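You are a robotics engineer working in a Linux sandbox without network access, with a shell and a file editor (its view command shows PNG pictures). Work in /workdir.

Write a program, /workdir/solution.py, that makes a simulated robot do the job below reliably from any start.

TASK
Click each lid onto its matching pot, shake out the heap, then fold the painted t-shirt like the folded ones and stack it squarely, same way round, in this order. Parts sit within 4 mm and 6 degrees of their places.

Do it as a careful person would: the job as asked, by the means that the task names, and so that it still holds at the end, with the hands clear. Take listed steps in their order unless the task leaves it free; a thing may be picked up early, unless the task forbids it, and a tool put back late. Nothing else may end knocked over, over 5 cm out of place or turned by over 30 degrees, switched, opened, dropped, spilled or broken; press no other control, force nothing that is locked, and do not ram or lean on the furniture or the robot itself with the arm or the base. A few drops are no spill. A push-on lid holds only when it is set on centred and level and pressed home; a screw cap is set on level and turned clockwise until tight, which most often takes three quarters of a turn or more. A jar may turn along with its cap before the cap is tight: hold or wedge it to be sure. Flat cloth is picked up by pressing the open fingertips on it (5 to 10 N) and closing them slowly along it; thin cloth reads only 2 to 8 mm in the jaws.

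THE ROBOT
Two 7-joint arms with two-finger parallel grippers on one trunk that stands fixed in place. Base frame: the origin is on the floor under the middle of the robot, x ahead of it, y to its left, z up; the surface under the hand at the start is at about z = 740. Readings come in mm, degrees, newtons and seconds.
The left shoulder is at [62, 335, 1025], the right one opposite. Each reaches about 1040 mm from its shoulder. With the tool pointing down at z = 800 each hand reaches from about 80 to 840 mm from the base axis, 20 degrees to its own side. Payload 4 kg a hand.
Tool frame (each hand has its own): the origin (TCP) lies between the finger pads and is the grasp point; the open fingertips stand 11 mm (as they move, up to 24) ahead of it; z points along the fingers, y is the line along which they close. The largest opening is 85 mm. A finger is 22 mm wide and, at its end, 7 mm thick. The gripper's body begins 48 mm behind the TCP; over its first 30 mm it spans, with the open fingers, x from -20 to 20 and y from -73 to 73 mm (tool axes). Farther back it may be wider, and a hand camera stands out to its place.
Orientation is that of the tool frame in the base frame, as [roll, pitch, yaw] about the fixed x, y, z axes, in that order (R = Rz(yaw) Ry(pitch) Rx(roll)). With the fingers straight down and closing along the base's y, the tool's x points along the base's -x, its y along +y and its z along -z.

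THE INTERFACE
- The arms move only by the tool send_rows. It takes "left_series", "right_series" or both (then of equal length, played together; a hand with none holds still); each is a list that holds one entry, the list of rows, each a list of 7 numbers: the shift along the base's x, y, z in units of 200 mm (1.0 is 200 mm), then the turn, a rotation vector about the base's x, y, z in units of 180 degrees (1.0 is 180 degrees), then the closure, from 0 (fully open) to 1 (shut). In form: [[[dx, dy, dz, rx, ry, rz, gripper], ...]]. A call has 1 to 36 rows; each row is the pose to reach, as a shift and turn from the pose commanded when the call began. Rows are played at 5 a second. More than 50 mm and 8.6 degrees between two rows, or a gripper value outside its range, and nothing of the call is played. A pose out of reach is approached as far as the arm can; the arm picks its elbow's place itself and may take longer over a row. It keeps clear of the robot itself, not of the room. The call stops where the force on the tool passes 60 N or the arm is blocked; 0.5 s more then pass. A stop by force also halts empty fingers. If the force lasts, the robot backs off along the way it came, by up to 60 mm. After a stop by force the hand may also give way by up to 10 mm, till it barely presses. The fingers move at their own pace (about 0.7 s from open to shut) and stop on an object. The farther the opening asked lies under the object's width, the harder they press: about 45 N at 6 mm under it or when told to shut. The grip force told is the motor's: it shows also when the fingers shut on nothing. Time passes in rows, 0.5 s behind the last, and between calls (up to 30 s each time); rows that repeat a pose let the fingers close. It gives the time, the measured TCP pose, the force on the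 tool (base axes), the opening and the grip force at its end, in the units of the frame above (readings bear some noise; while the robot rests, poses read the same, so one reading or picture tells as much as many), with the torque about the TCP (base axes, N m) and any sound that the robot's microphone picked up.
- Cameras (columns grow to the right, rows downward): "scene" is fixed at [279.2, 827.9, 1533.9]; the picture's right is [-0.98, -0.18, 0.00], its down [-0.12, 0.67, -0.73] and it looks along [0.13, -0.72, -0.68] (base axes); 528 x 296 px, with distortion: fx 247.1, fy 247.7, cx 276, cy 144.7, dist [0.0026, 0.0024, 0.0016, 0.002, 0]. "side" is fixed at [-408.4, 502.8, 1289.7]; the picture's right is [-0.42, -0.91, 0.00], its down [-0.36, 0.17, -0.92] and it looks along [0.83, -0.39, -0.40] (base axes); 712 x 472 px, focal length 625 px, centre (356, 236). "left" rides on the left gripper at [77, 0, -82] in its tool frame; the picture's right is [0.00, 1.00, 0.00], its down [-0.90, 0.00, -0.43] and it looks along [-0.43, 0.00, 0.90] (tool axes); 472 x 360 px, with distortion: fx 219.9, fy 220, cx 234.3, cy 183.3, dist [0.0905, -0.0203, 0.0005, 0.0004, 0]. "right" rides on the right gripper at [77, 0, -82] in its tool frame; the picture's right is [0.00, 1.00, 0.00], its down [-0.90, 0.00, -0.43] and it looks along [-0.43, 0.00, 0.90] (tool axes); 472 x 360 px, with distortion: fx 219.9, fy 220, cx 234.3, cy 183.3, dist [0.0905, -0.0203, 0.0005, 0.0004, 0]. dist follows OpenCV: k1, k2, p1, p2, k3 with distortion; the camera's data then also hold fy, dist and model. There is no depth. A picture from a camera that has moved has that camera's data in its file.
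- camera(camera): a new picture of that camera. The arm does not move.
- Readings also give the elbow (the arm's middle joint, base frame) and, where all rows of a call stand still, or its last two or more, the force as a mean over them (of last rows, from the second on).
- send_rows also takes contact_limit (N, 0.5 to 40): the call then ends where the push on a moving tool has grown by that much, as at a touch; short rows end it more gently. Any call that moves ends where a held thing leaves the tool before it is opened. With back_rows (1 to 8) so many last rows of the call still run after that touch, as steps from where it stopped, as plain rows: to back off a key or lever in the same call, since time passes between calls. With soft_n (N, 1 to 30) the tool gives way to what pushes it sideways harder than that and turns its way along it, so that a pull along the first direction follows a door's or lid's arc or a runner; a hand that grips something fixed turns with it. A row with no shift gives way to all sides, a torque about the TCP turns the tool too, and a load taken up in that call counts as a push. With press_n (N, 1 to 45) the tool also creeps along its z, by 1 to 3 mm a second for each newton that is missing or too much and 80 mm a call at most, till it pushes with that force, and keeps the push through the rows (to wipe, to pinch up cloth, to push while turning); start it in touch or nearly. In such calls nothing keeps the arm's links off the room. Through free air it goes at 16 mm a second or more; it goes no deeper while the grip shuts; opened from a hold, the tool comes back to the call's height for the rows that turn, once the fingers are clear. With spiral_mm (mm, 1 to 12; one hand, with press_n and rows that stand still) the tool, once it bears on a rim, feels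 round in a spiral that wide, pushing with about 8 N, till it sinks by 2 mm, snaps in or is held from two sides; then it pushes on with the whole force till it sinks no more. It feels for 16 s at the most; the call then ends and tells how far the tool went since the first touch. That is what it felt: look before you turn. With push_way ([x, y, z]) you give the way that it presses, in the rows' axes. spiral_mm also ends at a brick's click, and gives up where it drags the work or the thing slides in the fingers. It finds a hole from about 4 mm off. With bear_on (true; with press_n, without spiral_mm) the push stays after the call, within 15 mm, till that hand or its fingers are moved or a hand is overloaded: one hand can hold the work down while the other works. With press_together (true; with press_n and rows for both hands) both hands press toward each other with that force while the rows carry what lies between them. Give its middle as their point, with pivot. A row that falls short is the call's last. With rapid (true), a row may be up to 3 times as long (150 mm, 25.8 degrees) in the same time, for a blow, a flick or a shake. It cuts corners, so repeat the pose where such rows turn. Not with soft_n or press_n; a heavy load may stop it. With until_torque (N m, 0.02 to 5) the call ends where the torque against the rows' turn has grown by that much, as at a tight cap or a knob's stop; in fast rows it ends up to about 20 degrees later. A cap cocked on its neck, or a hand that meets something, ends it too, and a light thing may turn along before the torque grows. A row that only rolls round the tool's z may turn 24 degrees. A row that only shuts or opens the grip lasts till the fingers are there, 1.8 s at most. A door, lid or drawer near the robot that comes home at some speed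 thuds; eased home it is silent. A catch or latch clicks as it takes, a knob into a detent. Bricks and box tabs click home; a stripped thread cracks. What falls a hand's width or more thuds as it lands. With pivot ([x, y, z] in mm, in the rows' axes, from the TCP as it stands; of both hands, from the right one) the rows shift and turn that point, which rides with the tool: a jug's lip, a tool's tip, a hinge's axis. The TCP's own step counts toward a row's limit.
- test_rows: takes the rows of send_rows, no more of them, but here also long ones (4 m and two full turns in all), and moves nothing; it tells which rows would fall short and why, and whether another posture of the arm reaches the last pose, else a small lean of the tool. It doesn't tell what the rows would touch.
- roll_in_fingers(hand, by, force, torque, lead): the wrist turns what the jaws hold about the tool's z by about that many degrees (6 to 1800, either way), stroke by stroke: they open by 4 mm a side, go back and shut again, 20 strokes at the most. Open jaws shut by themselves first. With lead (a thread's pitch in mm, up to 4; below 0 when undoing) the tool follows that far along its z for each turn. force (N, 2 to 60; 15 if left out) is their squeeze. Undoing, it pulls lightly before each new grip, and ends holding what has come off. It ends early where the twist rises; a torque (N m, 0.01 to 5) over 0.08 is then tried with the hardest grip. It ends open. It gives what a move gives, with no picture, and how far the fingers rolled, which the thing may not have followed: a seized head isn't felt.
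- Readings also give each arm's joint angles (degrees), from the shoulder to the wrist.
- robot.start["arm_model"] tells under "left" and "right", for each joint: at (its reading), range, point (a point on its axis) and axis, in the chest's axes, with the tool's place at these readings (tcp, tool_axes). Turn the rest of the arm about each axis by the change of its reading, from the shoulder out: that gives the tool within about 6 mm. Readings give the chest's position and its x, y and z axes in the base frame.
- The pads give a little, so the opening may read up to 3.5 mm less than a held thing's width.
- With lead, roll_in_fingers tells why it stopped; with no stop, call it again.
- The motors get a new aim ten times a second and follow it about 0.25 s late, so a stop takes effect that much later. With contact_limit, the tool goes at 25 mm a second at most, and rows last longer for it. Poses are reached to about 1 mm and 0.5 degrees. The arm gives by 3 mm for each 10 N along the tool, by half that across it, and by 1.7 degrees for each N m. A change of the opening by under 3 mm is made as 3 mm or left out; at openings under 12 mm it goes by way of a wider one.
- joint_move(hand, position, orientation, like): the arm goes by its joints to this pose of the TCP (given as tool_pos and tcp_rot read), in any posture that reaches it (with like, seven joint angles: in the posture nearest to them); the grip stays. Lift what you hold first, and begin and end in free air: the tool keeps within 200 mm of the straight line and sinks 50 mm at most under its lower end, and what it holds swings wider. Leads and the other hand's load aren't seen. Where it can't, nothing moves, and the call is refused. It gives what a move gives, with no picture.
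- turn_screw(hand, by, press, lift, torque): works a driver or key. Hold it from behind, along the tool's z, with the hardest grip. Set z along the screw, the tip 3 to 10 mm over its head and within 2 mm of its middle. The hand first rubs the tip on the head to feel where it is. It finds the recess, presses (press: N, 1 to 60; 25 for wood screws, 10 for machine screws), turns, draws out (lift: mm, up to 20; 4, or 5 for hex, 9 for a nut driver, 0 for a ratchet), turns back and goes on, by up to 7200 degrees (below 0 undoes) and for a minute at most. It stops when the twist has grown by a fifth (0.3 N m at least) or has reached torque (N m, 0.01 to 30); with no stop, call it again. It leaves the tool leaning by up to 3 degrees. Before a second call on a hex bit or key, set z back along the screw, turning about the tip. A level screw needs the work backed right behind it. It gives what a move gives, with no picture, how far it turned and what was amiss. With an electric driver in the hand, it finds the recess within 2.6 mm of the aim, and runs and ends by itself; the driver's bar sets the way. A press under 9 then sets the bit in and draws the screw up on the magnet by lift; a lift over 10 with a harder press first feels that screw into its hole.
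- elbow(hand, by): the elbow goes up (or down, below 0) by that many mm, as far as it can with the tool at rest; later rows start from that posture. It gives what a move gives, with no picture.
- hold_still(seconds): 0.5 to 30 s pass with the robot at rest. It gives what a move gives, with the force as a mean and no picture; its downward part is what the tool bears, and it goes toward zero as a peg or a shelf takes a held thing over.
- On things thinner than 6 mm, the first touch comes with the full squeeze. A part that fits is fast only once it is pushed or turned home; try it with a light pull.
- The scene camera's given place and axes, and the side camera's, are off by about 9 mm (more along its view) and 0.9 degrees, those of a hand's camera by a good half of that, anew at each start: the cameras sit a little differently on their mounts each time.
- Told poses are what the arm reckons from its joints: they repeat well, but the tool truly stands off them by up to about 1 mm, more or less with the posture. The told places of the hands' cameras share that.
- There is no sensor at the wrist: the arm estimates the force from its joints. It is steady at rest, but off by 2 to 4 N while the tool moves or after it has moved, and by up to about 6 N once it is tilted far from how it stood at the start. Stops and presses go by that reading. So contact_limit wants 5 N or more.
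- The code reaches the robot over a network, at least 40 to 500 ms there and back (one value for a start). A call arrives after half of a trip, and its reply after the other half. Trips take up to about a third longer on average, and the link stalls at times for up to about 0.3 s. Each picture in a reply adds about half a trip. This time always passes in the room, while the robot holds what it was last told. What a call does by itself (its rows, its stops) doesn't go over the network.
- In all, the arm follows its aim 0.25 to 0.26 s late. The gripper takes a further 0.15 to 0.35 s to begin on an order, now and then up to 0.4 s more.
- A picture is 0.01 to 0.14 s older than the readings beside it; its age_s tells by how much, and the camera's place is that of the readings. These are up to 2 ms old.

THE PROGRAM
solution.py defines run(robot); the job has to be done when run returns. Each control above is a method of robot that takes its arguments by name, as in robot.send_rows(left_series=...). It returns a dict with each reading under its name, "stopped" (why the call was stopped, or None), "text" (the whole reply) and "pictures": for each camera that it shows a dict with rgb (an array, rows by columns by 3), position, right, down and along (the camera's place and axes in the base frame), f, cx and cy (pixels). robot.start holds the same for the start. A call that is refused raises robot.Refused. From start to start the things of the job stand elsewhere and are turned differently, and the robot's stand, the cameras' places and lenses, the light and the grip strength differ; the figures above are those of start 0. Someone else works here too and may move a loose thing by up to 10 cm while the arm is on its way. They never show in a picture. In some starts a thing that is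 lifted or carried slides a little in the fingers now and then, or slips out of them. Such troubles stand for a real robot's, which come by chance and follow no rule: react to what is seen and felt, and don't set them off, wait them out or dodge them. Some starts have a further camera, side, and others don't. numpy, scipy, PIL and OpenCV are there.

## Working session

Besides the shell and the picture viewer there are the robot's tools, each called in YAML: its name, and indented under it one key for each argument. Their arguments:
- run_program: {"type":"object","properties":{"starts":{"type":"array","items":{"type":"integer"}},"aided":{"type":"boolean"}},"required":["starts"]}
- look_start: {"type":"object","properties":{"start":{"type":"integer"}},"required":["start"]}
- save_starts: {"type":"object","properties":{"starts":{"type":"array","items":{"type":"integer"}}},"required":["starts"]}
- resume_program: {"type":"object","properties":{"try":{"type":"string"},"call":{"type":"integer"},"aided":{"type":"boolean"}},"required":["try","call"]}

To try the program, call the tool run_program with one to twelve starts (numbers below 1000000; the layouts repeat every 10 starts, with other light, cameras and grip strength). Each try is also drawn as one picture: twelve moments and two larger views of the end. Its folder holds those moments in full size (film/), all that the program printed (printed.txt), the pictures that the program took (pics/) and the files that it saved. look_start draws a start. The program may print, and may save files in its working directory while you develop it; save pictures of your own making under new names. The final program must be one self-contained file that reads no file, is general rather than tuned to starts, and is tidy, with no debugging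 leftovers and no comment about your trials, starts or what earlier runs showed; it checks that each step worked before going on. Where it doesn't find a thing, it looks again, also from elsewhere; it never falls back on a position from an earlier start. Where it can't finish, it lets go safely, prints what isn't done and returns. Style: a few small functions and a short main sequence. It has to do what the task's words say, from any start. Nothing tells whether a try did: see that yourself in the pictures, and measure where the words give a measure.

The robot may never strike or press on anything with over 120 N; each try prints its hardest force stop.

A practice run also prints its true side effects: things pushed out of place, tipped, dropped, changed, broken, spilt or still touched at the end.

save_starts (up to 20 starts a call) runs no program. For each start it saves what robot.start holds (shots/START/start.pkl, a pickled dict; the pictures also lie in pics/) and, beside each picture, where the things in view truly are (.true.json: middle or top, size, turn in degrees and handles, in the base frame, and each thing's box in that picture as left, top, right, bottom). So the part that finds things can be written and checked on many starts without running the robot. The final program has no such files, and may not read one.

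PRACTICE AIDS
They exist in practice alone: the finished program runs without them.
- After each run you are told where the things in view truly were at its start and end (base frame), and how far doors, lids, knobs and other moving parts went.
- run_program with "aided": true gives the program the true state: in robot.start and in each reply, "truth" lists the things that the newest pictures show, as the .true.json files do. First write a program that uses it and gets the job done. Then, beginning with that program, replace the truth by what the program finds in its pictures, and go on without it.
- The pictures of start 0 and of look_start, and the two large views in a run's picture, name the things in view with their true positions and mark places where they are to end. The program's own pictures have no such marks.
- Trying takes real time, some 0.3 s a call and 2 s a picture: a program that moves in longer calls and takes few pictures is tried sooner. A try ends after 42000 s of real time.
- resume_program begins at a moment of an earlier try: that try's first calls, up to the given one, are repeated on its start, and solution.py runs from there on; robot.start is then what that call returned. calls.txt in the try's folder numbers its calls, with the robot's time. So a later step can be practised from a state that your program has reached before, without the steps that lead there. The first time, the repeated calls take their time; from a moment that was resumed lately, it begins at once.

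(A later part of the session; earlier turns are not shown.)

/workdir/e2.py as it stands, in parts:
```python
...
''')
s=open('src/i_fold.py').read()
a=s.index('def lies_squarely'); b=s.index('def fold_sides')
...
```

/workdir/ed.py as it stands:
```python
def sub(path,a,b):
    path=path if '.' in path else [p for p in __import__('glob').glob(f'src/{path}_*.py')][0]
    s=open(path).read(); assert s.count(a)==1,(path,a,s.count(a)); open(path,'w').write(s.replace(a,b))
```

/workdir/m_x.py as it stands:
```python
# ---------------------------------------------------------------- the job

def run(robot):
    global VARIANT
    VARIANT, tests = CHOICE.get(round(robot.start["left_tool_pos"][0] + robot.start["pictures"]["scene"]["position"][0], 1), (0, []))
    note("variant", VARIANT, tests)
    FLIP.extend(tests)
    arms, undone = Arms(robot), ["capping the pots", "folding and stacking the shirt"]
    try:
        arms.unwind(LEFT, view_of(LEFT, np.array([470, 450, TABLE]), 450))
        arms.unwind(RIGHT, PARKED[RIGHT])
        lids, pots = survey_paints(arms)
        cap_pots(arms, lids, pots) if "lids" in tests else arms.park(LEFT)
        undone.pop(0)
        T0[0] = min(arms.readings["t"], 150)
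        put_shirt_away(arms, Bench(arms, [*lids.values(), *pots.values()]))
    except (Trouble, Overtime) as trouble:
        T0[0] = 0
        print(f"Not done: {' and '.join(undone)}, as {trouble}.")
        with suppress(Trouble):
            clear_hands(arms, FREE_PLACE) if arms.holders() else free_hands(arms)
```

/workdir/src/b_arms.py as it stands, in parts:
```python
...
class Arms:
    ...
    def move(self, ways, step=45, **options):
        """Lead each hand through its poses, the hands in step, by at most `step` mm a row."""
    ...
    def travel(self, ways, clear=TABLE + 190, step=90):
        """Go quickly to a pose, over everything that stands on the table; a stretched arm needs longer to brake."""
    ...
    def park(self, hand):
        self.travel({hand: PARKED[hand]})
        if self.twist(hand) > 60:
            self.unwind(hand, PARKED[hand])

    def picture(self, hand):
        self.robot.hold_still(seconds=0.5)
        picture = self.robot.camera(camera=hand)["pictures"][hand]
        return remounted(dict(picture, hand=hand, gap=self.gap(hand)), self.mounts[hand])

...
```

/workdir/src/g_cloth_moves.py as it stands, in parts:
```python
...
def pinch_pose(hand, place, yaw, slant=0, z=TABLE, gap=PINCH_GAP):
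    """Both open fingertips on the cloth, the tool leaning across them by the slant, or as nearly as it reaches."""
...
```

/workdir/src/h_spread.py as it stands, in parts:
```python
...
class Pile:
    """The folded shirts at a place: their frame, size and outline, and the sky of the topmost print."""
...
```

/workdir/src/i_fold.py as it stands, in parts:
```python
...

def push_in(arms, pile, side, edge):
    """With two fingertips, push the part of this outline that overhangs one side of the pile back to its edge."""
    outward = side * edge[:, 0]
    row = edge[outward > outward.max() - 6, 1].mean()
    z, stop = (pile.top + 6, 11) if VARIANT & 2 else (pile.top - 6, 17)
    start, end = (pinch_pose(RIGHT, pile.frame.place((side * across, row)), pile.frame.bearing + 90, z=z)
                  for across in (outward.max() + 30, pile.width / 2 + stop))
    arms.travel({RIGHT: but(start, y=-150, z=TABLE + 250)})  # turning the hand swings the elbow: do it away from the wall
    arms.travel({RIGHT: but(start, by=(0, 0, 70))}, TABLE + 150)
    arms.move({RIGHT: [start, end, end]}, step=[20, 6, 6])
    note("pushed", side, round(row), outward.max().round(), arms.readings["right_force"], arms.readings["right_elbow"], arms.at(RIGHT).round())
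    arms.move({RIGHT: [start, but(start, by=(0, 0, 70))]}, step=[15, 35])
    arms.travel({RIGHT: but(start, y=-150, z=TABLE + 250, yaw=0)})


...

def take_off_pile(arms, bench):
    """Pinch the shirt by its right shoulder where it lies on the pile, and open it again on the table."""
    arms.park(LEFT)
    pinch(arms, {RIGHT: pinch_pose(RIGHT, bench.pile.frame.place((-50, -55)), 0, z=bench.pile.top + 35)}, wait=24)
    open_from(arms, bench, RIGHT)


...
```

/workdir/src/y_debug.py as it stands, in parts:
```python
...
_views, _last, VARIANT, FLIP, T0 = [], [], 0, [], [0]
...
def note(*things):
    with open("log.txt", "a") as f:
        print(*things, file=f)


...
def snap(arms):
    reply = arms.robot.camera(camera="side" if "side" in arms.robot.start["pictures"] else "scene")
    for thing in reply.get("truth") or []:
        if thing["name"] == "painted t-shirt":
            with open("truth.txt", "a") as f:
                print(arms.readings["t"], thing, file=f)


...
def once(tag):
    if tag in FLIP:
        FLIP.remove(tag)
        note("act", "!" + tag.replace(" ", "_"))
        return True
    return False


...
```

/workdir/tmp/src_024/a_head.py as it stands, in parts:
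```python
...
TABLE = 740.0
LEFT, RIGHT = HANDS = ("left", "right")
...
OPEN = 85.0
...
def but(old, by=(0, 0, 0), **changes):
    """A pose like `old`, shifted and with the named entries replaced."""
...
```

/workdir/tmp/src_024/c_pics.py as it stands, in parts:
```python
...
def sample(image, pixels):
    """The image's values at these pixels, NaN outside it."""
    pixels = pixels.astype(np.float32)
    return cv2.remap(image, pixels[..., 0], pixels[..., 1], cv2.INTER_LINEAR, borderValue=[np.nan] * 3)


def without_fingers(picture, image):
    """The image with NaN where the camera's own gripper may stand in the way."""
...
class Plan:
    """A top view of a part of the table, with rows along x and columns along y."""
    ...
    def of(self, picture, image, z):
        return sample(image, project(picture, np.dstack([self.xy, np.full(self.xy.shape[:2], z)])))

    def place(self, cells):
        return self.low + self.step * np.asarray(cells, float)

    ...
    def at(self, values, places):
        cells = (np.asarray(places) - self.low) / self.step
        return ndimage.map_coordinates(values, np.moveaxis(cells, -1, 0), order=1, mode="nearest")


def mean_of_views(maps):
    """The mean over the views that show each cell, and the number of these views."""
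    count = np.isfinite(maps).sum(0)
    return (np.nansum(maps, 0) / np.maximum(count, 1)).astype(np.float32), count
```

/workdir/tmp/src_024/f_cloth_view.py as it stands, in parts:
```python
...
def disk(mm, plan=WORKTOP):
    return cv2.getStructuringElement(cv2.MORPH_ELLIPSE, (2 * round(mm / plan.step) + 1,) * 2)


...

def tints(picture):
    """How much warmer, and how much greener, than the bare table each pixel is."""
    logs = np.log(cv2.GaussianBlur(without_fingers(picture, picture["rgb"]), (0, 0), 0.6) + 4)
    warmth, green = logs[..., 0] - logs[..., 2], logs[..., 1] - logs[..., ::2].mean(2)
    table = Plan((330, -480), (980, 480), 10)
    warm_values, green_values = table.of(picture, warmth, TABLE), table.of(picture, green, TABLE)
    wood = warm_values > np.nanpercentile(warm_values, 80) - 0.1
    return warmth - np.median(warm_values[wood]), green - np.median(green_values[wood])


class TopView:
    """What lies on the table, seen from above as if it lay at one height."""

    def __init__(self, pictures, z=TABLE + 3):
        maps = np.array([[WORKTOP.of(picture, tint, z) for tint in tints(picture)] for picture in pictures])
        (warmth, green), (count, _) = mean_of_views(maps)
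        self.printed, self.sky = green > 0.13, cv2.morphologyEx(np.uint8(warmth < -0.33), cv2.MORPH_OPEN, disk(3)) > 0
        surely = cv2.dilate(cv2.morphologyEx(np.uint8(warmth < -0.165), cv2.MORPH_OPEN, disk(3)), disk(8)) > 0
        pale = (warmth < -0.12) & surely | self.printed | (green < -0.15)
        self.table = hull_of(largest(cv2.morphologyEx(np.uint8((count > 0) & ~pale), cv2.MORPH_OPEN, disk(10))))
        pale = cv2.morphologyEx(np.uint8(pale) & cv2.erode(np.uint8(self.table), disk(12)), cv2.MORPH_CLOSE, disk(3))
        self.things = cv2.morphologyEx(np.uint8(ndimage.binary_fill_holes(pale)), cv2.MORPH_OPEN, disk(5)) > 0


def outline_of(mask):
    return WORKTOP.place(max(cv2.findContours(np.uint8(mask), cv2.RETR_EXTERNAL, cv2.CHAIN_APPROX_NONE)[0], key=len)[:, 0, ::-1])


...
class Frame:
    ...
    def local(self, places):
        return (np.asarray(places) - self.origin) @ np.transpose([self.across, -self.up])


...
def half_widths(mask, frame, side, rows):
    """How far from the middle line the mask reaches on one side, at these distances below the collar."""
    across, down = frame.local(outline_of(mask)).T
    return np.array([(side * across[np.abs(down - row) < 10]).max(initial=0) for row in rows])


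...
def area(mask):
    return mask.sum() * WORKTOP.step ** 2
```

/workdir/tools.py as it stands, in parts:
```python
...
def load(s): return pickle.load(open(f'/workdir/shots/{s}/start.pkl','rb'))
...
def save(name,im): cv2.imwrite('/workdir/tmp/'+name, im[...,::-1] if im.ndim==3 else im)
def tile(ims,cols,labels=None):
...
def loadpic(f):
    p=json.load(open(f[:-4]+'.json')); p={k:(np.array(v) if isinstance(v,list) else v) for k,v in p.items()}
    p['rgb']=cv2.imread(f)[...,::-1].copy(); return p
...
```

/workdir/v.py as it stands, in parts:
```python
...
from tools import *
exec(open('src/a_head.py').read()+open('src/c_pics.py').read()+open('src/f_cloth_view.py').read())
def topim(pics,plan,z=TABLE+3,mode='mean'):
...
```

```bash
cd /workdir && grep -v "^elbow" runs/025_start8/log.txt | cut -c1-200; ls runs/025_start8/pics | head -30; for s in 74 77; do grep -v "^elbow" runs/025_start$s/log.txt | cut -c1-170 | sed -n 4,30p; done
```

```text
unwound left 10.5 [-48.6, 4.5, -10.1, 89.9, 2.4, 71.7, 38.2]
unwound right 18.2 [-8.1, -0.6, -13.2, 94.3, 0.8, 76.2, -5.0]
TROUBLE no print shows on the pile
TROUBLE no print shows on the pile
TROUBLE no print shows on the pile
TROUBLE the pile is not to be seen
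000_left.json
000_left.png
000_right.json
000_right.png
000_scene.json
000_scene.png
000_side.json
000_side.png
008_right.json
008_right.png
012_right.json
012_right.png
015_right.json
015_right.png
019_right.json
019_right.png
022_right.json
022_right.png
026_right.json
026_right.png
029_right.json
029_right.png
033_right.json
033_right.png
036_right.json
036_right.png
bench 30.0 -622.5
   send_rows 32.3 [466.0, -150.0, 990.0, 80.0, -0.0, -0.0, 85.0] [259.0, -363.9, 1393.9] [-7.4, 29.2, -48.5, 89.1, 22.6, 72.3, 35.3]
   send_rows 33.3 [466.0, -151.0, 990.0, 80.0, -0.0, -0.0, 36.0] [258.0, -364.0, 1395.0] [-7.5, 29.2, -48.5, 89.2, 22.5, 72.3, 35.2]
   joint_move 37.4 [466.0, -533.0, 890.0, 80.0, 0.0, 0.0, 36.0] [223.1, -467.1, 1388.0] [-38.6, 30.7, -17.4, 98.1, 10.7, 52.9, 97.0]
unwound right 37.4 [-38.6, 30.7, -17.4, 98.1, 10.7, 52.9, 97.0]
   send_rows 38.7 [466.0, -532.0, 863.0, 80.0, 0.0, -0.0, 36.0] [237.1, -472.0, 1378.9] [-37.4, 32.8, -16.3, 100.3, 12.1, 48.4, 95.2]
   send_rows 41.9 [473.0, -493.0, 792.0, 80.0, -0.0, 0.0, 36.0] [284.0, -473.1, 1351.0] [-31.3, 39.3, -14.0, 105.4, 14.4, 37.2, 88.4]
pushed -1 -80 115.0 [-0.5, -3.4, 0.7] [284.0, -473.1, 1351.0] [ 473. -493.  792.   80.   -0.    0.   36.]
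   send_rows 43.7 [466.0, -532.0, 862.0, 79.0, -0.0, -0.0, 36.0] [238.0, -469.9, 1378.9] [-36.8, 32.8, -15.3, 100.2, 11.3, 48.4, 95.6]
   send_rows 46.8 [466.0, -149.0, 991.0, 0.0, 0.0, -0.0, 36.0] [161.9, -126.1, 1378.1] [65.7, 32.0, 66.9, 92.0, -30.0, 76.2, 5.6]
   send_rows 47.8 [466.0, -150.0, 990.0, 0.0, 0.0, -0.0, 36.0] [161.9, -126.1, 1378.1] [65.7, 32.0, 66.8, 92.1, -30.0, 76.2, 5.7]
   joint_move 52.1 [421.0, -400.0, 1148.0, 0.0, -0.0, 0.0, 36.0] [113.8, -345.0, 1442.1] [-10.5, 7.6, 1.1, 79.5, -0.4, 93.2, 11.7]
unwound right 52.1 [-10.5, 7.6, 1.1, 79.5, -0.4, 93.2, 11.7]
   send_rows 53.5 [421.0, -400.0, 1148.0, -0.0, 0.0, -0.0, 36.0] [110.9, -344.9, 1442.0] [-10.2, 7.1, 1.0, 80.1, 0.0, 92.5, 11.0]
   send_rows 57.6 [422.0, -217.0, 1148.0, -0.0, 0.0, -0.0, 85.0] [125.9, -325.0, 1440.0] [9.1, 9.2, -10.4, 77.9, 1.9, 92.9, -19.4]
packet pile 57.6 [ 414. -375.] -10.3 174 212 777.7 [-2. 75.]
   send_rows 61.8 [518.0, -150.0, 990.0, 80.0, -0.0, -0.0, 85.0] [291.0, -351.9, 1375.9] [-3.8, 34.1, -43.6, 79.8, 23.7, 75.6, 39.3]
   send_rows 63.5 [518.0, -149.0, 990.0, 80.0, 0.0, -0.0, 36.0] [291.0, -351.9, 1375.9] [-3.6, 34.0, -43.6, 79.7, 23.7, 75.6, 39.1]
   joint_move 65.8 [518.0, -248.0, 890.0, 80.0, -0.0, 0.0, 36.0] [278.0, -331.1, 1385.1] [1.3, 31.4, -13.1, 95.8, 8.4, 53.9, 62.2]
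unwound right 65.8 [1.3, 31.4, -13.1, 95.8, 8.4, 53.9, 62.2]
   send_rows 67.3 [518.0, -246.0, 862.0, 80.0, -0.0, -0.0, 36.0] [294.1, -328.0, 1375.0] [1.8, 33.9, -12.7, 97.7, 9.3, 49.6, 61.4]
   send_rows 70.5 [511.0, -287.0, 792.0, 80.0, 0.0, -0.0, 36.0] [326.0, -346.1, 1350.0] [-2.3, 39.5, -11.4, 104.1, 12.1, 37.3, 63.5]
pushed 1 -80 115.0 [-0.3, -0.7, 0.5] [326.0, -346.1, 1350.0] [ 511. -287.  792.   80.    0.   -0.   36.]
   send_rows 72.4 [518.0, -247.0, 862.0, 80.0, 0.0, -0.0, 36.0] [292.1, -329.8, 1376.2] [1.4, 33.6, -13.3, 98.1, 9.9, 49.1, 60.7]
   send_rows 74.7 [518.0, -149.0, 990.0, -0.0, 0.0, 0.0, 36.0] [213.8, -163.3, 1379.0] [49.1, 32.0, 46.4, 82.1, -23.4, 75.7, -1.6]
   send_rows 75.7 [518.0, -150.0, 990.0, -0.0, 0.0, 0.0, 36.0] [214.0, -164.0, 1379.0] [49.0, 32.0, 46.3, 82.2, -23.4, 75.7, -1.5]
   joint_move 79.2 [421.0, -400.0, 1148.0, 0.0, -0.0, -0.0, 36.0] [112.9, -343.9, 1442.1] [-9.1, 7.4, 2.3, 79.7, -0.2, 93.0, 11.4]
bench 30.0 -667.5
   send_rows 37.5 [520.0, -150.0, 990.0, 119.0, 0.0, 0.0, 85.0] [317.9, -385.1, 1353.0] [-10.1, 39.5, -58.5, 79.2, 33.4, 79.6, 70.6]
   send_rows 39.5 [520.0, -149.0, 990.0, 119.0, -0.0, -0.0, 36.0] [318.3, -383.1, 1353.1] [-9.9, 39.5, -58.3, 79.0, 33.4, 79.6, 70.3]
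   joint_move 43.3 [520.0, -458.0, 890.0, 119.0, -0.0, 0.0, 36.0] [261.0, -439.1, 1378.0] [-26.9, 33.2, -17.3, 93.3, 11.3, 55.3, 124.5]
unwound right 43.3 [-26.9, 33.2, -17.3, 93.3, 11.3, 55.3, 124.5]
   send_rows 44.9 [520.0, -458.0, 865.0, 119.0, -0.0, 0.0, 36.0] [273.9, -443.2, 1368.9] [-26.5, 35.4, -16.8, 95.0, 12.3, 51.6, 123.7]
   send_rows 48.3 [501.0, -423.0, 796.0, 118.0, 0.0, -0.0, 36.0] [305.1, -432.0, 1352.0] [-21.4, 39.2, -14.3, 104.5, 15.3, 37.8, 116.4]
pushed -1 -80 115.0 [1.0, 0.5, -2.0] [305.1, -432.0, 1352.0] [ 501. -423.  796.  118.    0.   -0.   36.]
   send_rows 50.3 [520.0, -458.0, 866.0, 119.0, 0.0, 0.0, 36.0] [271.9, -447.0, 1369.0] [-27.5, 35.4, -18.1, 95.0, 13.1, 51.7, 123.1]
   send_rows 53.7 [519.0, -149.0, 990.0, -0.0, 0.0, 0.0, 36.0] [211.1, -86.0, 1333.0] [60.2, 42.1, 73.6, 82.7, -40.4, 84.3, 12.5]
   send_rows 54.8 [519.0, -150.0, 990.0, -0.0, 0.0, 0.0, 36.0] [211.1, -86.9, 1333.9] [60.1, 42.0, 73.5, 82.7, -40.3, 84.2, 12.7]
   joint_move 59.3 [388.0, -400.0, 1148.0, -0.0, -0.0, 0.0, 36.0] [81.1, -339.1, 1445.0] [-10.0, 3.0, 2.5, 84.8, -0.2, 92.5, 12.3]
unwound right 59.3 [-10.0, 3.0, 2.5, 84.8, -0.2, 92.5, 12.3]
   send_rows 61.4 [388.0, -401.0, 1148.0, 0.0, 0.0, -0.0, 36.0] [78.9, -339.0, 1445.0] [-9.8, 2.8, 2.4, 84.9, 0.3, 92.1, 12.4]
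   send_rows 65.5 [388.0, -208.0, 1148.0, 0.0, 0.0, 0.0, 85.0] [95.9, -330.0, 1444.0] [8.9, 5.1, -12.7, 82.6, 1.1, 92.1, -21.5]
packet pile 65.5 [ 380. -367.] 29.4 177 214 779.2 [-2. 80.]
   send_rows 70.8 [381.0, -150.0, 990.0, 119.0, 0.0, -0.0, 85.0] [197.6, -375.9, 1419.8] [-15.0, 21.0, -58.9, 102.9, 19.6, 67.2, 68.9]
   send_rows 72.1 [381.0, -150.0, 990.0, 119.0, 0.0, -0.0, 36.0] [197.6, -375.9, 1419.8] [-15.0, 20.9, -58.8, 102.9, 19.5, 67.2, 68.8]
   joint_move 74.7 [381.0, -203.0, 890.0, 119.0, -0.0, 0.0, 36.0] [199.9, -331.8, 1420.8] [1.5, 19.8, -25.2, 117.8, 11.8, 44.7, 84.9]
unwound right 74.7 [1.5, 19.8, -25.2, 117.8, 11.8, 44.7, 84.9]
   send_rows 76.3 [381.0, -203.0, 866.0, 119.0, -0.0, 0.0, 36.0] [219.9, -329.0, 1414.2] [2.7, 22.7, -24.0, 119.8, 13.9, 40.4, 83.0]
   send_rows 79.7 [400.0, -238.0, 796.0, 118.0, 0.0, -0.0, 36.0] [281.9, -329.0, 1382.2] [1.6, 32.2, -18.3, 122.8, 21.7, 28.0, 81.5]
pushed 1 -80 115.0 [0.4, 1.3, -2.4] [281.9, -329.0, 1382.2] [ 400. -238.  796.  118.    0.   -0.   36.]
   send_rows 81.8 [380.0, -203.0, 866.0, 119.0, -0.0, 0.0, 36.0] [220.8, -331.1, 1413.9] [1.9, 22.8, -25.3, 119.8, 14.7, 40.3, 82.0]
   elbow 83.0 [380.0, -203.0, 865.0, 119.0, -0.0, 0.0, 36.0] [220.8, -331.1, 1413.9] [1.8, 22.9, -25.3, 119.8, 14.6, 40.4, 82.1]
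raised [220.8, -331.1, 1413.9] 83.0
   send_rows 86.2 [381.0, -150.0, 990.0, 0.0, 0.0, -0.0, 36.0] [97.0, -203.1, 1424.1] [77.4, 17.6, 62.2, 105.6, -16.5, 66.9, -9.7]
```

```bash
cd /workdir && cat tools.py | head -50; cat > pp.py <<'EOF'
from v import *
ims=[];lab=[]
for n in ('008','012','015'):
    p=json.load(open(f'runs/025_start8/pics/{n}_right.json')); p={k:(np.array(v) if isinstance(v,list) else v) for k,v in p.items()}
    p['rgb']=cv2.imread(f'runs/025_start8/pics/{n}_right.png')[...,::-1].copy(); p['gap']=85; p.setdefault('f',p.get('fx'))
    w,g=tints(p); V=TopView([p],780)
    ims+=[p['rgb'],cv2.applyColorMap(np.uint8(np.clip(-np.nan_to_num(w)*400,0,255)),cv2.COLORMAP_JET)[...,::-1],np.uint8(np.dstack([V.things,V.sky,V.printed])*255)[::-1,::-1]]; lab+=[n]*3
    print(area(V.sky&V.things))
save('a.png',tile(ims,3,lab))
EOF
python pp.py
```

```text
import pickle, json, numpy as np, cv2, glob, os
def load(s): return pickle.load(open(f'/workdir/shots/{s}/start.pkl','rb'))
def truth(s):
    out={}
    f=f'/workdir/shots/{s}/pics/000_scene.true.json'
    return json.load(open(f))['things']
def save(name,im): cv2.imwrite('/workdir/tmp/'+name, im[...,::-1] if im.ndim==3 else im)
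def tile(ims,cols,labels=None):
    h=max(i.shape[0] for i in ims); w=max(i.shape[1] for i in ims)
    rows=(len(ims)+cols-1)//cols
    o=np.zeros((rows*h,cols*w,3),np.uint8)
    for k,i in enumerate(ims):
        if i.ndim==2: i=np.dstack([i]*3)
        i=np.ascontiguousarray(i).copy()
        if labels: cv2.putText(i,str(labels[k]),(4,16),0,0.55,(255,0,255),2)
        o[k//cols*h:k//cols*h+i.shape[0],k%cols*w:k%cols*w+i.shape[1]]=i
    return o
from base import *
def loadpic(f):
    p=json.load(open(f[:-4]+'.json')); p={k:(np.array(v) if isinstance(v,list) else v) for k,v in p.items()}
    p['rgb']=cv2.imread(f)[...,::-1].copy(); return p
def grid(im,x0,x1,y0,y1,res,step=100):
    im=np.ascontiguousarray(im).copy()
    for x in range(int(np.ceil(x0/step))*step,int(x1),step):
        r=int((x1-x)/res); cv2.line(im,(0,r),(8,r),(0,0,255),1); cv2.putText(im,str(x),(9,r+4),0,0.35,(0,0,255),1)
        for y in range(int(np.ceil(y0/step))*step,int(y1),step): cv2.drawMarker(im,(int((y1-y)/res),r),(0,0,255),0,4)
    for y in range(int(np.ceil(y0/step))*step,int(y1),step):
        c=int((y1-y)/res); cv2.putText(im,str(y),(c-12,im.shape[0]-4),0,0.35,(0,0,255),1)
    return im
4237.5
9437.5
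3187.5
```

View /workdir/tmp/a.png

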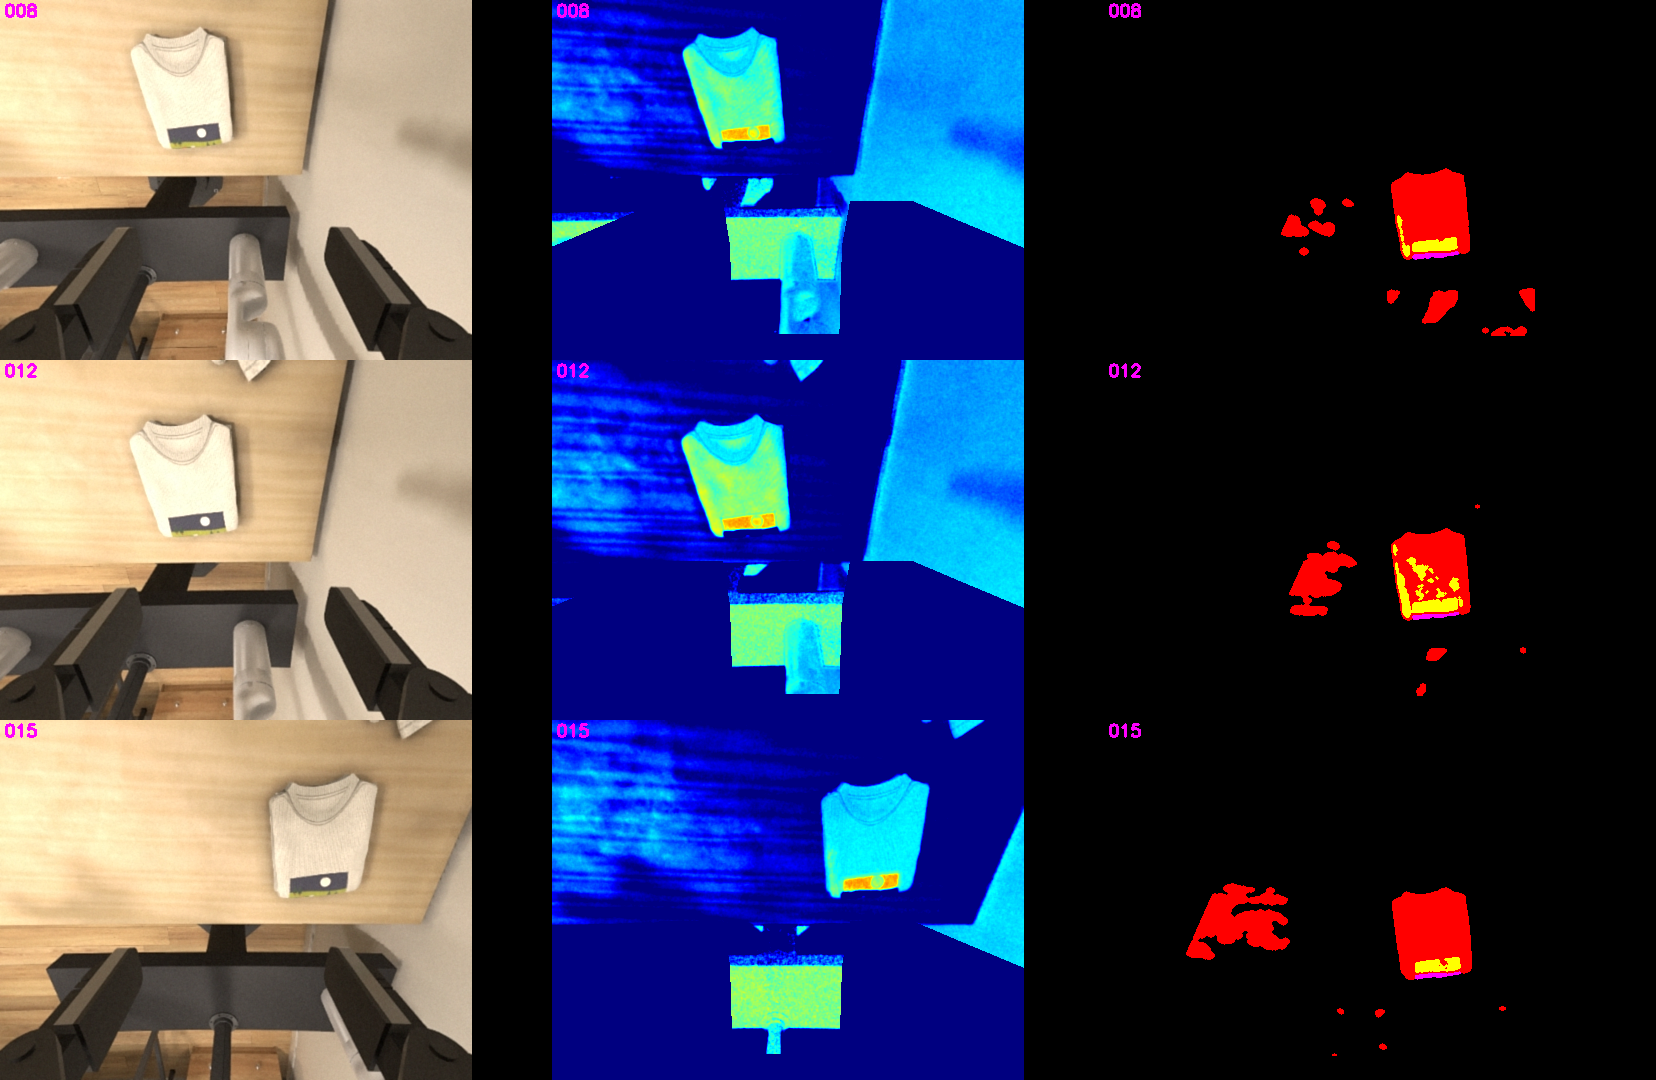

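```bash
cd /workdir && ls shots | wc -l && cat > sat.py <<'EOF'
from v import *
p=loadpic('runs/025_start8/pics/015_right.png'); im=cv2.blur(p['rgb'].astype(np.float32),(9,9))
for x in range(20,460,30): c=im[70,x]; print(x,c.round(),np.log((c[0]+4)/(c[2]+4)).round(2),np.log((c[1]+4)/(c[2]+4)).round(2))
T=Plan((330,-480),(980,480),10)
rows=[]
for d in sorted(glob.glob('runs/01[1-9]_*')+glob.glob('runs/02*')):
    for h in ('left','right'):
        fr=[]
        for f in sorted(glob.glob(d+f'/pics/*_{h}.png'))[::2]:
            p=loadpic(f); p['gap']=85
            if p['position'][2]<1150: continue
            v=T.of(p,without_fingers(p,p['rgb']),740); v=v[np.isfinite(v[...,0])]
            if len(v)>500: fr.append(((v[:,0]>248).mean(),(v[:,1]>248).mean(),np.median(v[:,0])))
        if fr and np.max(fr,0)[0]>0.01: print(d,h,np.max(fr,0).round(2),np.mean(fr,0).round(2))
EOF
python sat.py
```

```text
68
20 [254. 248. 198.] 0.24 0.22
50 [254. 243. 194.] 0.27 0.22
80 [255. 236. 188.] 0.3 0.22
110 [254. 239. 191.] 0.28 0.22
140 [254. 222. 173.] 0.38 0.25
170 [252. 213. 163.] 0.43 0.27
200 [237. 199. 150.] 0.45 0.28
230 [226. 191. 144.] 0.44 0.28
260 [205. 173. 129.] 0.46 0.29
290 [183. 166. 142.] 0.25 0.15
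320 [198. 181. 156.] 0.24 0.15
350 [197. 180. 155.] 0.23 0.14
380 [153. 128.  97.] 0.44 0.27
410 [186. 154. 113.] 0.48 0.3
440 [183. 151. 110.] 0.5 0.31
runs/020_start67 right [2.2000e-01 4.0000e-02 2.3758e+02] [8.000e-02 1.000e-02 2.143e+02]
runs/021_start8 right [3.2000e-01 3.0000e-02 2.3775e+02] [3.2000e-01 3.0000e-02 2.3775e+02]
runs/022_start8 right [5.7000e-01 1.4000e-01 2.5257e+02] [4.6000e-01 7.0000e-02 2.4568e+02]
runs/024_start77 right [9.0000e-02 3.0000e-02 2.1873e+02] [1.0000e-02 0.0000e+00 1.9673e+02]
runs/024_start79 left [1.3000e-01 0.0000e+00 2.2629e+02] [3.0000e-02 0.0000e+00 2.0806e+02]
runs/024_start85 left [1.0000e-01 0.0000e+00 2.1796e+02] [2.0000e-02 0.0000e+00 2.0483e+02]
runs/024_start85 right [  0.34   0.   242.11] [5.0000e-02 0.0000e+00 2.1341e+02]
runs/024_start87 right [1.6000e-01 0.0000e+00 2.2001e+02] [5.0000e-02 0.0000e+00 2.0687e+02]
runs/024_start88 left [1.0000e-02 0.0000e+00 2.0948e+02] [  0.     0.   194.11]
runs/024_start92 right [4.0000e-02 0.0000e+00 2.2318e+02] [1.0000e-02 0.0000e+00 1.9892e+02]
runs/025_start8 right [6.0000e-01 1.4000e-01 2.5305e+02] [5.1000e-01 8.0000e-02 2.4886e+02]
```

```bash
cd /workdir && cat > e3.py <<'EOF'
from ed import sub
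s=open('src/f_cloth_view.py').read()
a=s.index('def tints'); b=s.index('class TopView')
s=s[:a]+'''def tints(picture):
    """How much warmer, greener and brighter than the bare table each pixel is; where red is clipped, green stands in for it."""
    rgb = cv2.GaussianBlur(without_fingers(picture, picture["rgb"]), (0, 0), 0.6)
    logs = np.log(rgb + 4)
    table = Plan((330, -480), (980, 480), 10).of(picture, logs, TABLE)
    warmth = table[..., 0] - table[..., 2]
    red, green, blue = cv2.split(logs - np.mean(table[warmth > np.nanpercentile(warmth, 80) - 0.1], axis=0))
    warmth = np.where(rgb[..., 0] > 245, np.maximum(red - blue, 1.6 * (green - blue)), red - blue)
    return warmth, green - (red + blue) / 2, green


'''+s[b:]
open('src/f_cloth_view.py','w').write(s)
sub('f','''        (warmth, green), (count, _) = mean_of_views(maps)
        self.printed, self.sky = green > 0.13, cv2.morphologyEx(np.uint8(warmth < -0.33), cv2.MORPH_OPEN, disk(3)) > 0
''','''        (warmth, green, brightness), (count, *_) = mean_of_views(maps)
        self.printed = green > 0.13
        self.sky = cv2.morphologyEx(np.uint8((warmth < -0.33) & (brightness < -0.25)), cv2.MORPH_OPEN, disk(3)) > 0
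''')
s=open('src/i_fold.py').read()
a=s.index('def push_in'); b=s.index('def take_off_pile')
s=s[:a]+'''def push_in(arms, pile, side, rows):
    """With the shut fingers, push what overhangs one side of the pile back to its edge, at these places along it."""
    z, stop = (pile.top + 6, 7) if VARIANT & 2 else (pile.top - 6, 13)
    strokes = [pinch_pose(RIGHT, pile.frame.place((side * (pile.width / 2 + clear), row)), pile.frame.bearing, z=z, gap=0)
               for row in rows for clear in (55, stop, stop, 55)]
    arms.travel({RIGHT: but(strokes[0], by=(0, 0, 70))}, TABLE + 150)
    arms.move({RIGHT: strokes}, step=[20, 9, 9, 20] * len(rows))
    note("pushed", side, rows, arms.readings["right_elbow"], arms.at(RIGHT).round())
    arms.move({RIGHT: [but(strokes[-1], by=(0, 0, 70)), but(strokes[-1], by=(0, 0, 120), gap=OPEN)]})


def square_up(arms, pile):
    """Even out the sides; returns whether the pile has grown by a shirt that keeps to its edges and has its print in the same place."""
    arms.park(LEFT)
    half, rows = np.array([pile.width, pile.length]) / 2, np.arange(-90, 91, 30)
    for allowed in (5, 12, np.inf):
        stack = Pile(arms, pile.frame.origin, "final")
        snap(arms)
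        edge = pile.frame.local(outline_of(stack.mask))
        beyond, off = (np.abs(edge) - half).max(), pile.frame.local(stack.sky) - pile.frame.local(pile.sky)
        note("square?", (np.abs(edge).max(0) - half).round(), off.round(), round(stack.top - pile.top), [(half_widths(stack.mask, pile.frame, side, rows) - half[0]).round().tolist() for side in (-1, 1)])
        overhangs = {side: over for side in (-1, 1) if len(over := rows[half_widths(stack.mask, pile.frame, side, rows) > half[0] + allowed])}
        if not overhangs or beyond > 42:
            break
        for side, over in overhangs.items():
            push_in(arms, pile, side, over)
    return beyond < 19 and np.abs(off).max() < 20 and 8 < stack.top - pile.top < 45 and not once("redo")


'''+s[b:]
open('src/i_fold.py','w').write(s)
EOF
cp src/f_cloth_view.py tmp/f_old.py; python e3.py; ./mk.sh m_x.py; python pp.py; cat > cmpt.py <<'EOF'
from v import *
new=tints; ns={}
exec(open('src/a_head.py').read()+open('src/c_pics.py').read()+open('tmp/f_old.py').read(),ns)
for d in sorted(glob.glob('runs/02[04]_*')):
    try: V=pickle.load(open(d+'/views.pkl','rb'))
    except Exception: continue
    o=[]
    for v in V:
        if v['name'] in('pile','fold2'):
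            for p in v['pics']:
                a,b=new(p),ns['tints'](p); o.append((round(float(np.nanmedian(a[0]-b[0])),3),round(float(np.nanmedian(a[1]-b[1])),3)))
    print(d[-2:],o[:4])
EOF
python cmpt.py
```

```text
1490 solution.py
64 [(-0.004, -0.001), (-0.007, -0.002), (-0.002, 0.0), (-0.02, -0.004)]
65 [(-0.007, -0.004), (-0.009, -0.004)]
66 [(-0.005, -0.004), (-0.009, -0.003)]
67 [(-0.007, -0.002), (-0.006, -0.002)]
69 [(-0.003, -0.002), (-0.007, -0.003), (-0.002, -0.002), (-0.011, -0.003)]
70 [(-0.005, -0.003), (-0.008, -0.002), (-0.004, -0.0), (-0.014, -0.002)]
71 [(-0.007, -0.004), (-0.008, -0.004), (-0.003, -0.002), (-0.016, -0.005)]
72 [(-0.007, -0.002), (-0.009, -0.004), (-0.005, -0.001), (-0.01, -0.002)]
73 [(-0.007, -0.004), (-0.009, -0.003), (-0.001, -0.001), (-0.012, -0.005)]
78 [(-0.007, -0.003), (-0.009, -0.004), (-0.002, -0.002), (-0.013, -0.006)]
82 [(-0.006, -0.001), (-0.007, -0.001), (-0.003, 0.001), (-0.006, 0.0)]
74 [(-0.004, -0.001), (-0.007, -0.002), (-0.002, 0.0), (-0.02, -0.004)]
75 [(-0.006, -0.004), (-0.009, -0.004)]
76 [(-0.003, -0.003), (-0.007, -0.002)]
77 [(-0.006, -0.002), (-0.008, -0.002), (-0.002, -0.002), (-0.012, -0.007)]
79 [(-0.004, -0.002), (-0.006, -0.003)]
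80 [(-0.005, -0.003), (-0.009, -0.002), (-0.006, -0.001), (-0.015, -0.001)]
83 [(-0.007, -0.003), (-0.007, -0.002), (0.0, -0.001), (-0.009, -0.003)]
85 [(-0.003, -0.003), (-0.008, -0.003), (-0.005, -0.0), (-0.012, -0.007)]
87 [(-0.007, -0.002), (-0.007, -0.002)]
88 [(-0.004, -0.002), (-0.007, -0.001), (-0.001, -0.002), (-0.014, -0.004)]
92 [(-0.007, -0.002), (-0.007, -0.002)]Traceback (most recent call last):
  File "/workdir/pp.py", line 6, in <module>
    w,g=tints(p); V=TopView([p],780)
    ^^^
ValueError: too many values to unpack (expected 2)
```

View /workdir/tmp/a.png

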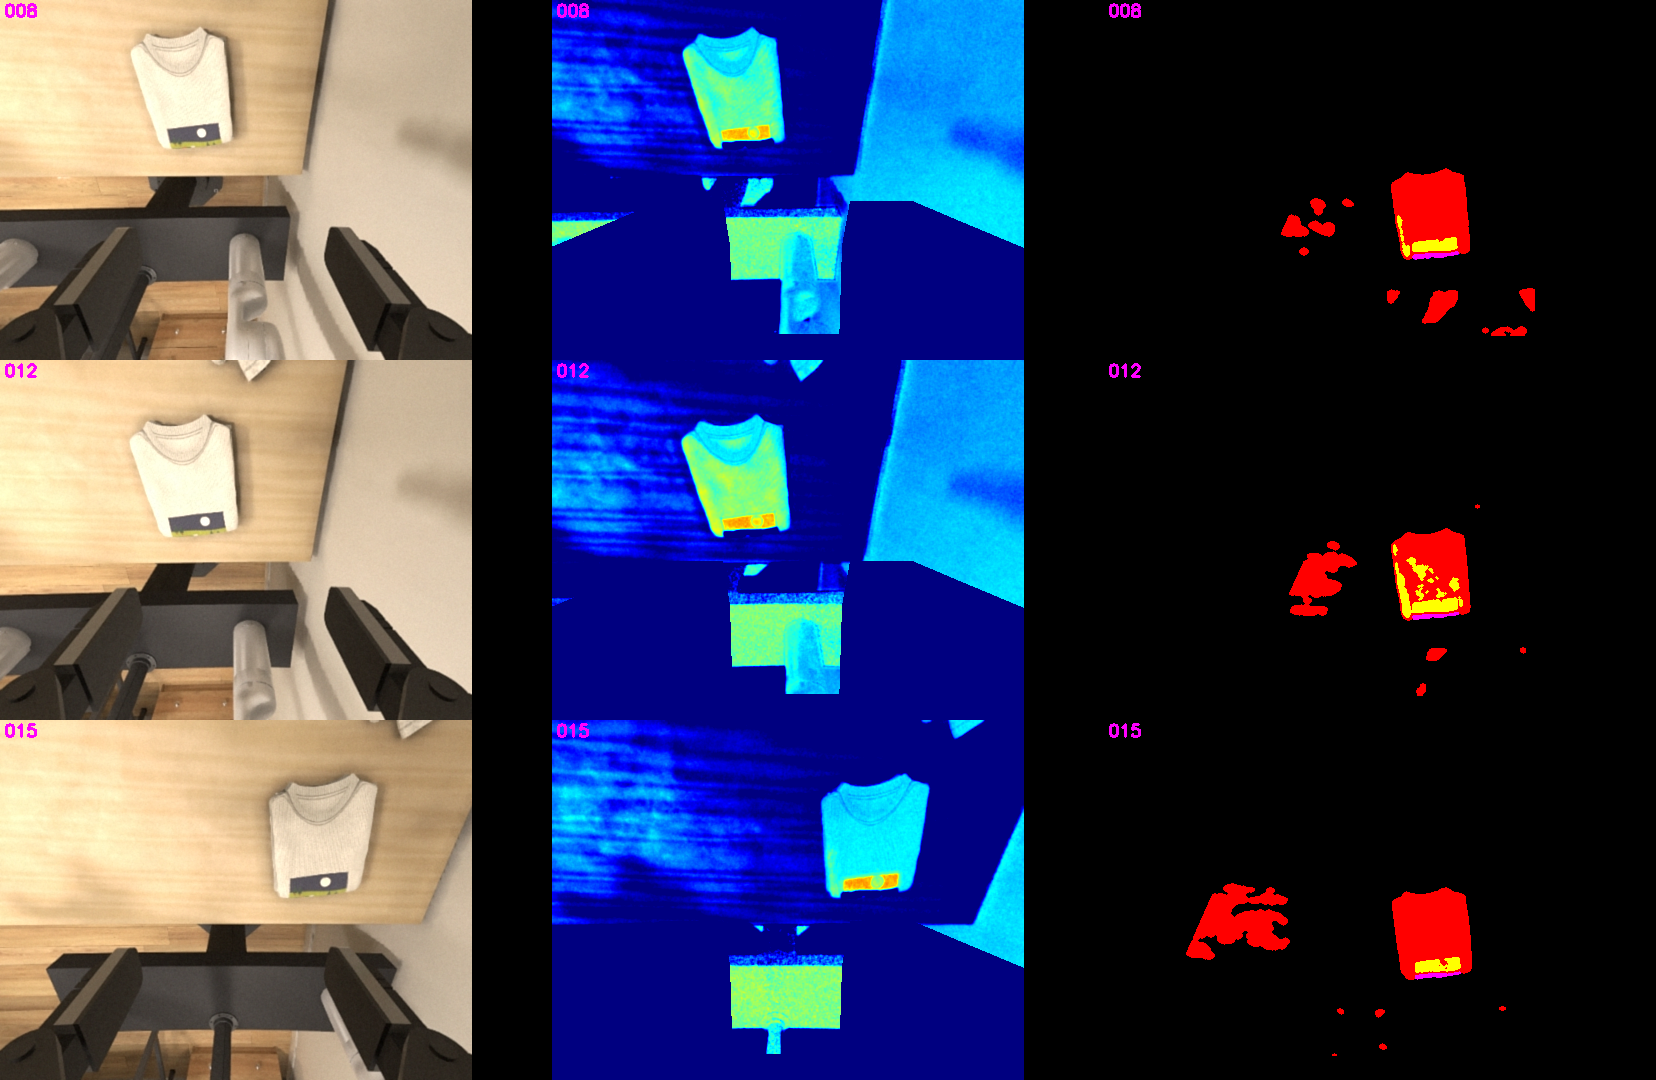

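```bash
cd /workdir && python - <<'EOF'
s=open('src/f_cloth_view.py').read()
a=s.index('def tints'); b=s.index('class TopView')
s=s[:a]+'''def tints(picture):
    """How much warmer, greener and brighter than the bare table each pixel is; where red is clipped, green stands in for it."""
    rgb = cv2.GaussianBlur(without_fingers(picture, picture["rgb"]), (0, 0), 0.6)
    red, green, blue = cv2.split(np.log(rgb + 4))
    values = np.dstack([red - blue, green - blue, green - (red + blue) / 2, green])
    table = Plan((330, -480), (980, 480), 10).of(picture, values, TABLE)
    wood = table[table[..., 0] > np.nanpercentile(table[..., 0], 80) - 0.1]
    warmth, yellowness, greenness, brightness = cv2.split(values - np.median(wood, axis=0))
    return np.where(rgb[..., 0] > 245, np.maximum(warmth, 1.6 * yellowness), warmth), greenness, brightness


'''+s[b:]
open('src/f_cloth_view.py','w').write(s)
EOF
sed -i 's/borderValue=\[np.nan\] \* 3/borderValue=[np.nan] * 4/' src/c_pics.py; sed -i 's/w,g=tints/w,g,_=tints/' pp.py; ./mk.sh m_x.py; python pp.py; python cmpt.py | head -3
```

```text
1490 solution.py
2762.5
2987.5
2950.0
64 [(0.0, 0.0), (0.0, 0.0), (0.0, 0.0), (0.0, 0.0)]
65 [(0.0, 0.0), (0.0, 0.0)]
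66 [(0.0, 0.0), (0.0, 0.0)]
```

View /workdir/tmp/a.png

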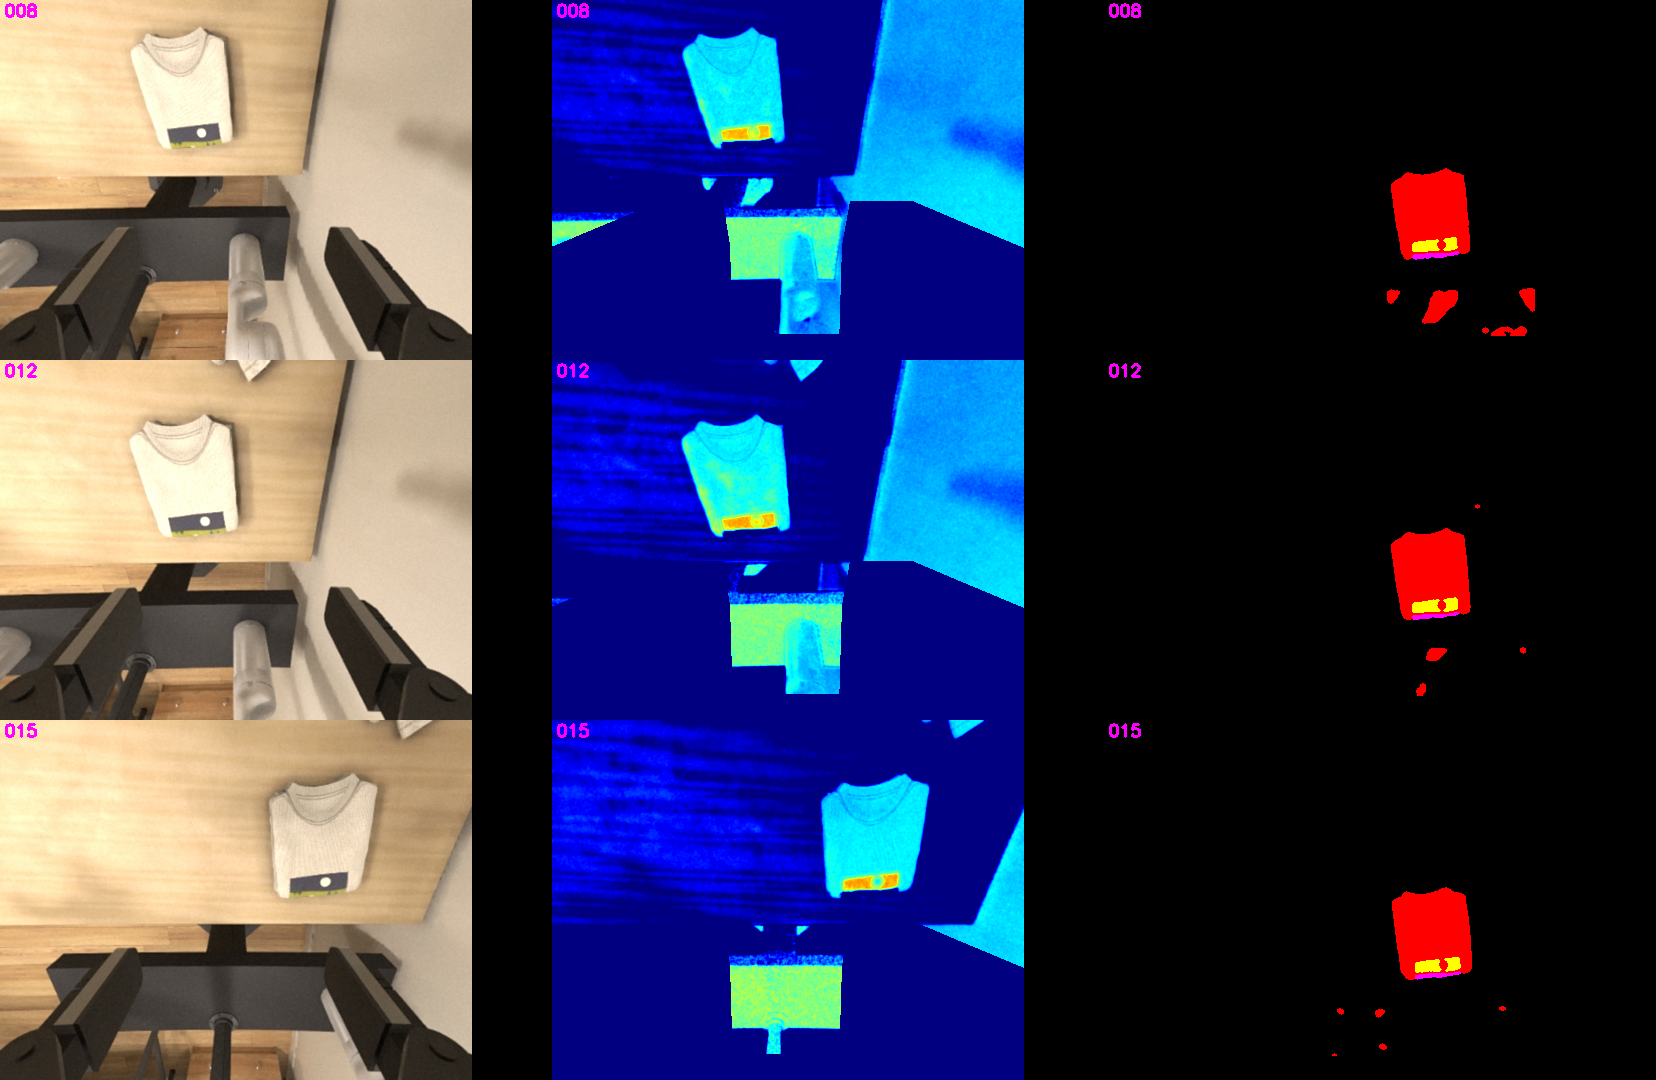

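save_starts:
  starts: [100,101,102,103,104,105,106,107,108,109,110,111,112,113,114,115,116,117,118,119]

```text
shots/100: start.pkl, pics/000_scene.true.json, pics/000_right.true.json, pics/000_left.true.json, pics/000_side.true.json
shots/101: start.pkl, pics/000_scene.true.json, pics/000_right.true.json, pics/000_left.true.json, pics/000_side.true.json
shots/102: start.pkl, pics/000_scene.true.json, pics/000_right.true.json, pics/000_left.true.json, pics/000_side.true.json
shots/103: start.pkl, pics/000_scene.true.json, pics/000_right.true.json, pics/000_left.true.json, pics/000_side.true.json
shots/104: start.pkl, pics/000_scene.true.json, pics/000_right.true.json, pics/000_left.true.json, pics/000_side.true.json
shots/105: start.pkl, pics/000_scene.true.json, pics/000_right.true.json, pics/000_left.true.json, pics/000_side.true.json
shots/106: start.pkl, pics/000_scene.true.json, pics/000_right.true.json, pics/000_left.true.json, pics/000_side.true.json
shots/107: start.pkl, pics/000_scene.true.json, pics/000_right.true.json, pics/000_left.true.json, pics/000_side.true.json
shots/108: start.pkl, pics/000_scene.true.json, pics/000_right.true.json, pics/000_left.true.json, pics/000_side.true.json
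shots/109: start.pkl, pics/000_scene.true.json, pics/000_right.true.json, pics/000_left.true.json, pics/000_side.true.json
shots/110: start.pkl, pics/000_scene.true.json, pics/000_right.true.json, pics/000_left.true.json, pics/000_side.true.json
shots/111: start.pkl, pics/000_scene.true.json, pics/000_right.true.json, pics/000_left.true.json, pics/000_side.true.json
shots/112: start.pkl, pics/000_scene.true.json, pics/000_right.true.json, pics/000_left.true.json, pics/000_side.true.json
shots/113: start.pkl, pics/000_scene.true.json, pics/000_right.true.json, pics/000_left.true.json, pics/000_side.true.json
shots/114: start.pkl, pics/000_scene.true.json, pics/000_right.true.json, pics/000_left.true.json, pics/000_side.true.json
shots/115: start.pkl, pics/000_scene.true.json, pics/000_right.true.json, pics/000_left.true.json, pics/000_side.true.json
shots/116: start.pkl, pics/000_scene.true.json, pics/000_right.true.json, pics/000_left.true.json, pics/000_side.true.json
shots/117: start.pkl, pics/000_scene.true.json, pics/000_right.true.json, pics/000_left.true.json, pics/000_side.true.json
shots/118: start.pkl, pics/000_scene.true.json, pics/000_right.true.json, pics/000_left.true.json, pics/000_side.true.json
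shots/119: start.pkl, pics/000_scene.true.json, pics/000_right.true.json, pics/000_left.true.json, pics/000_side.true.json
```

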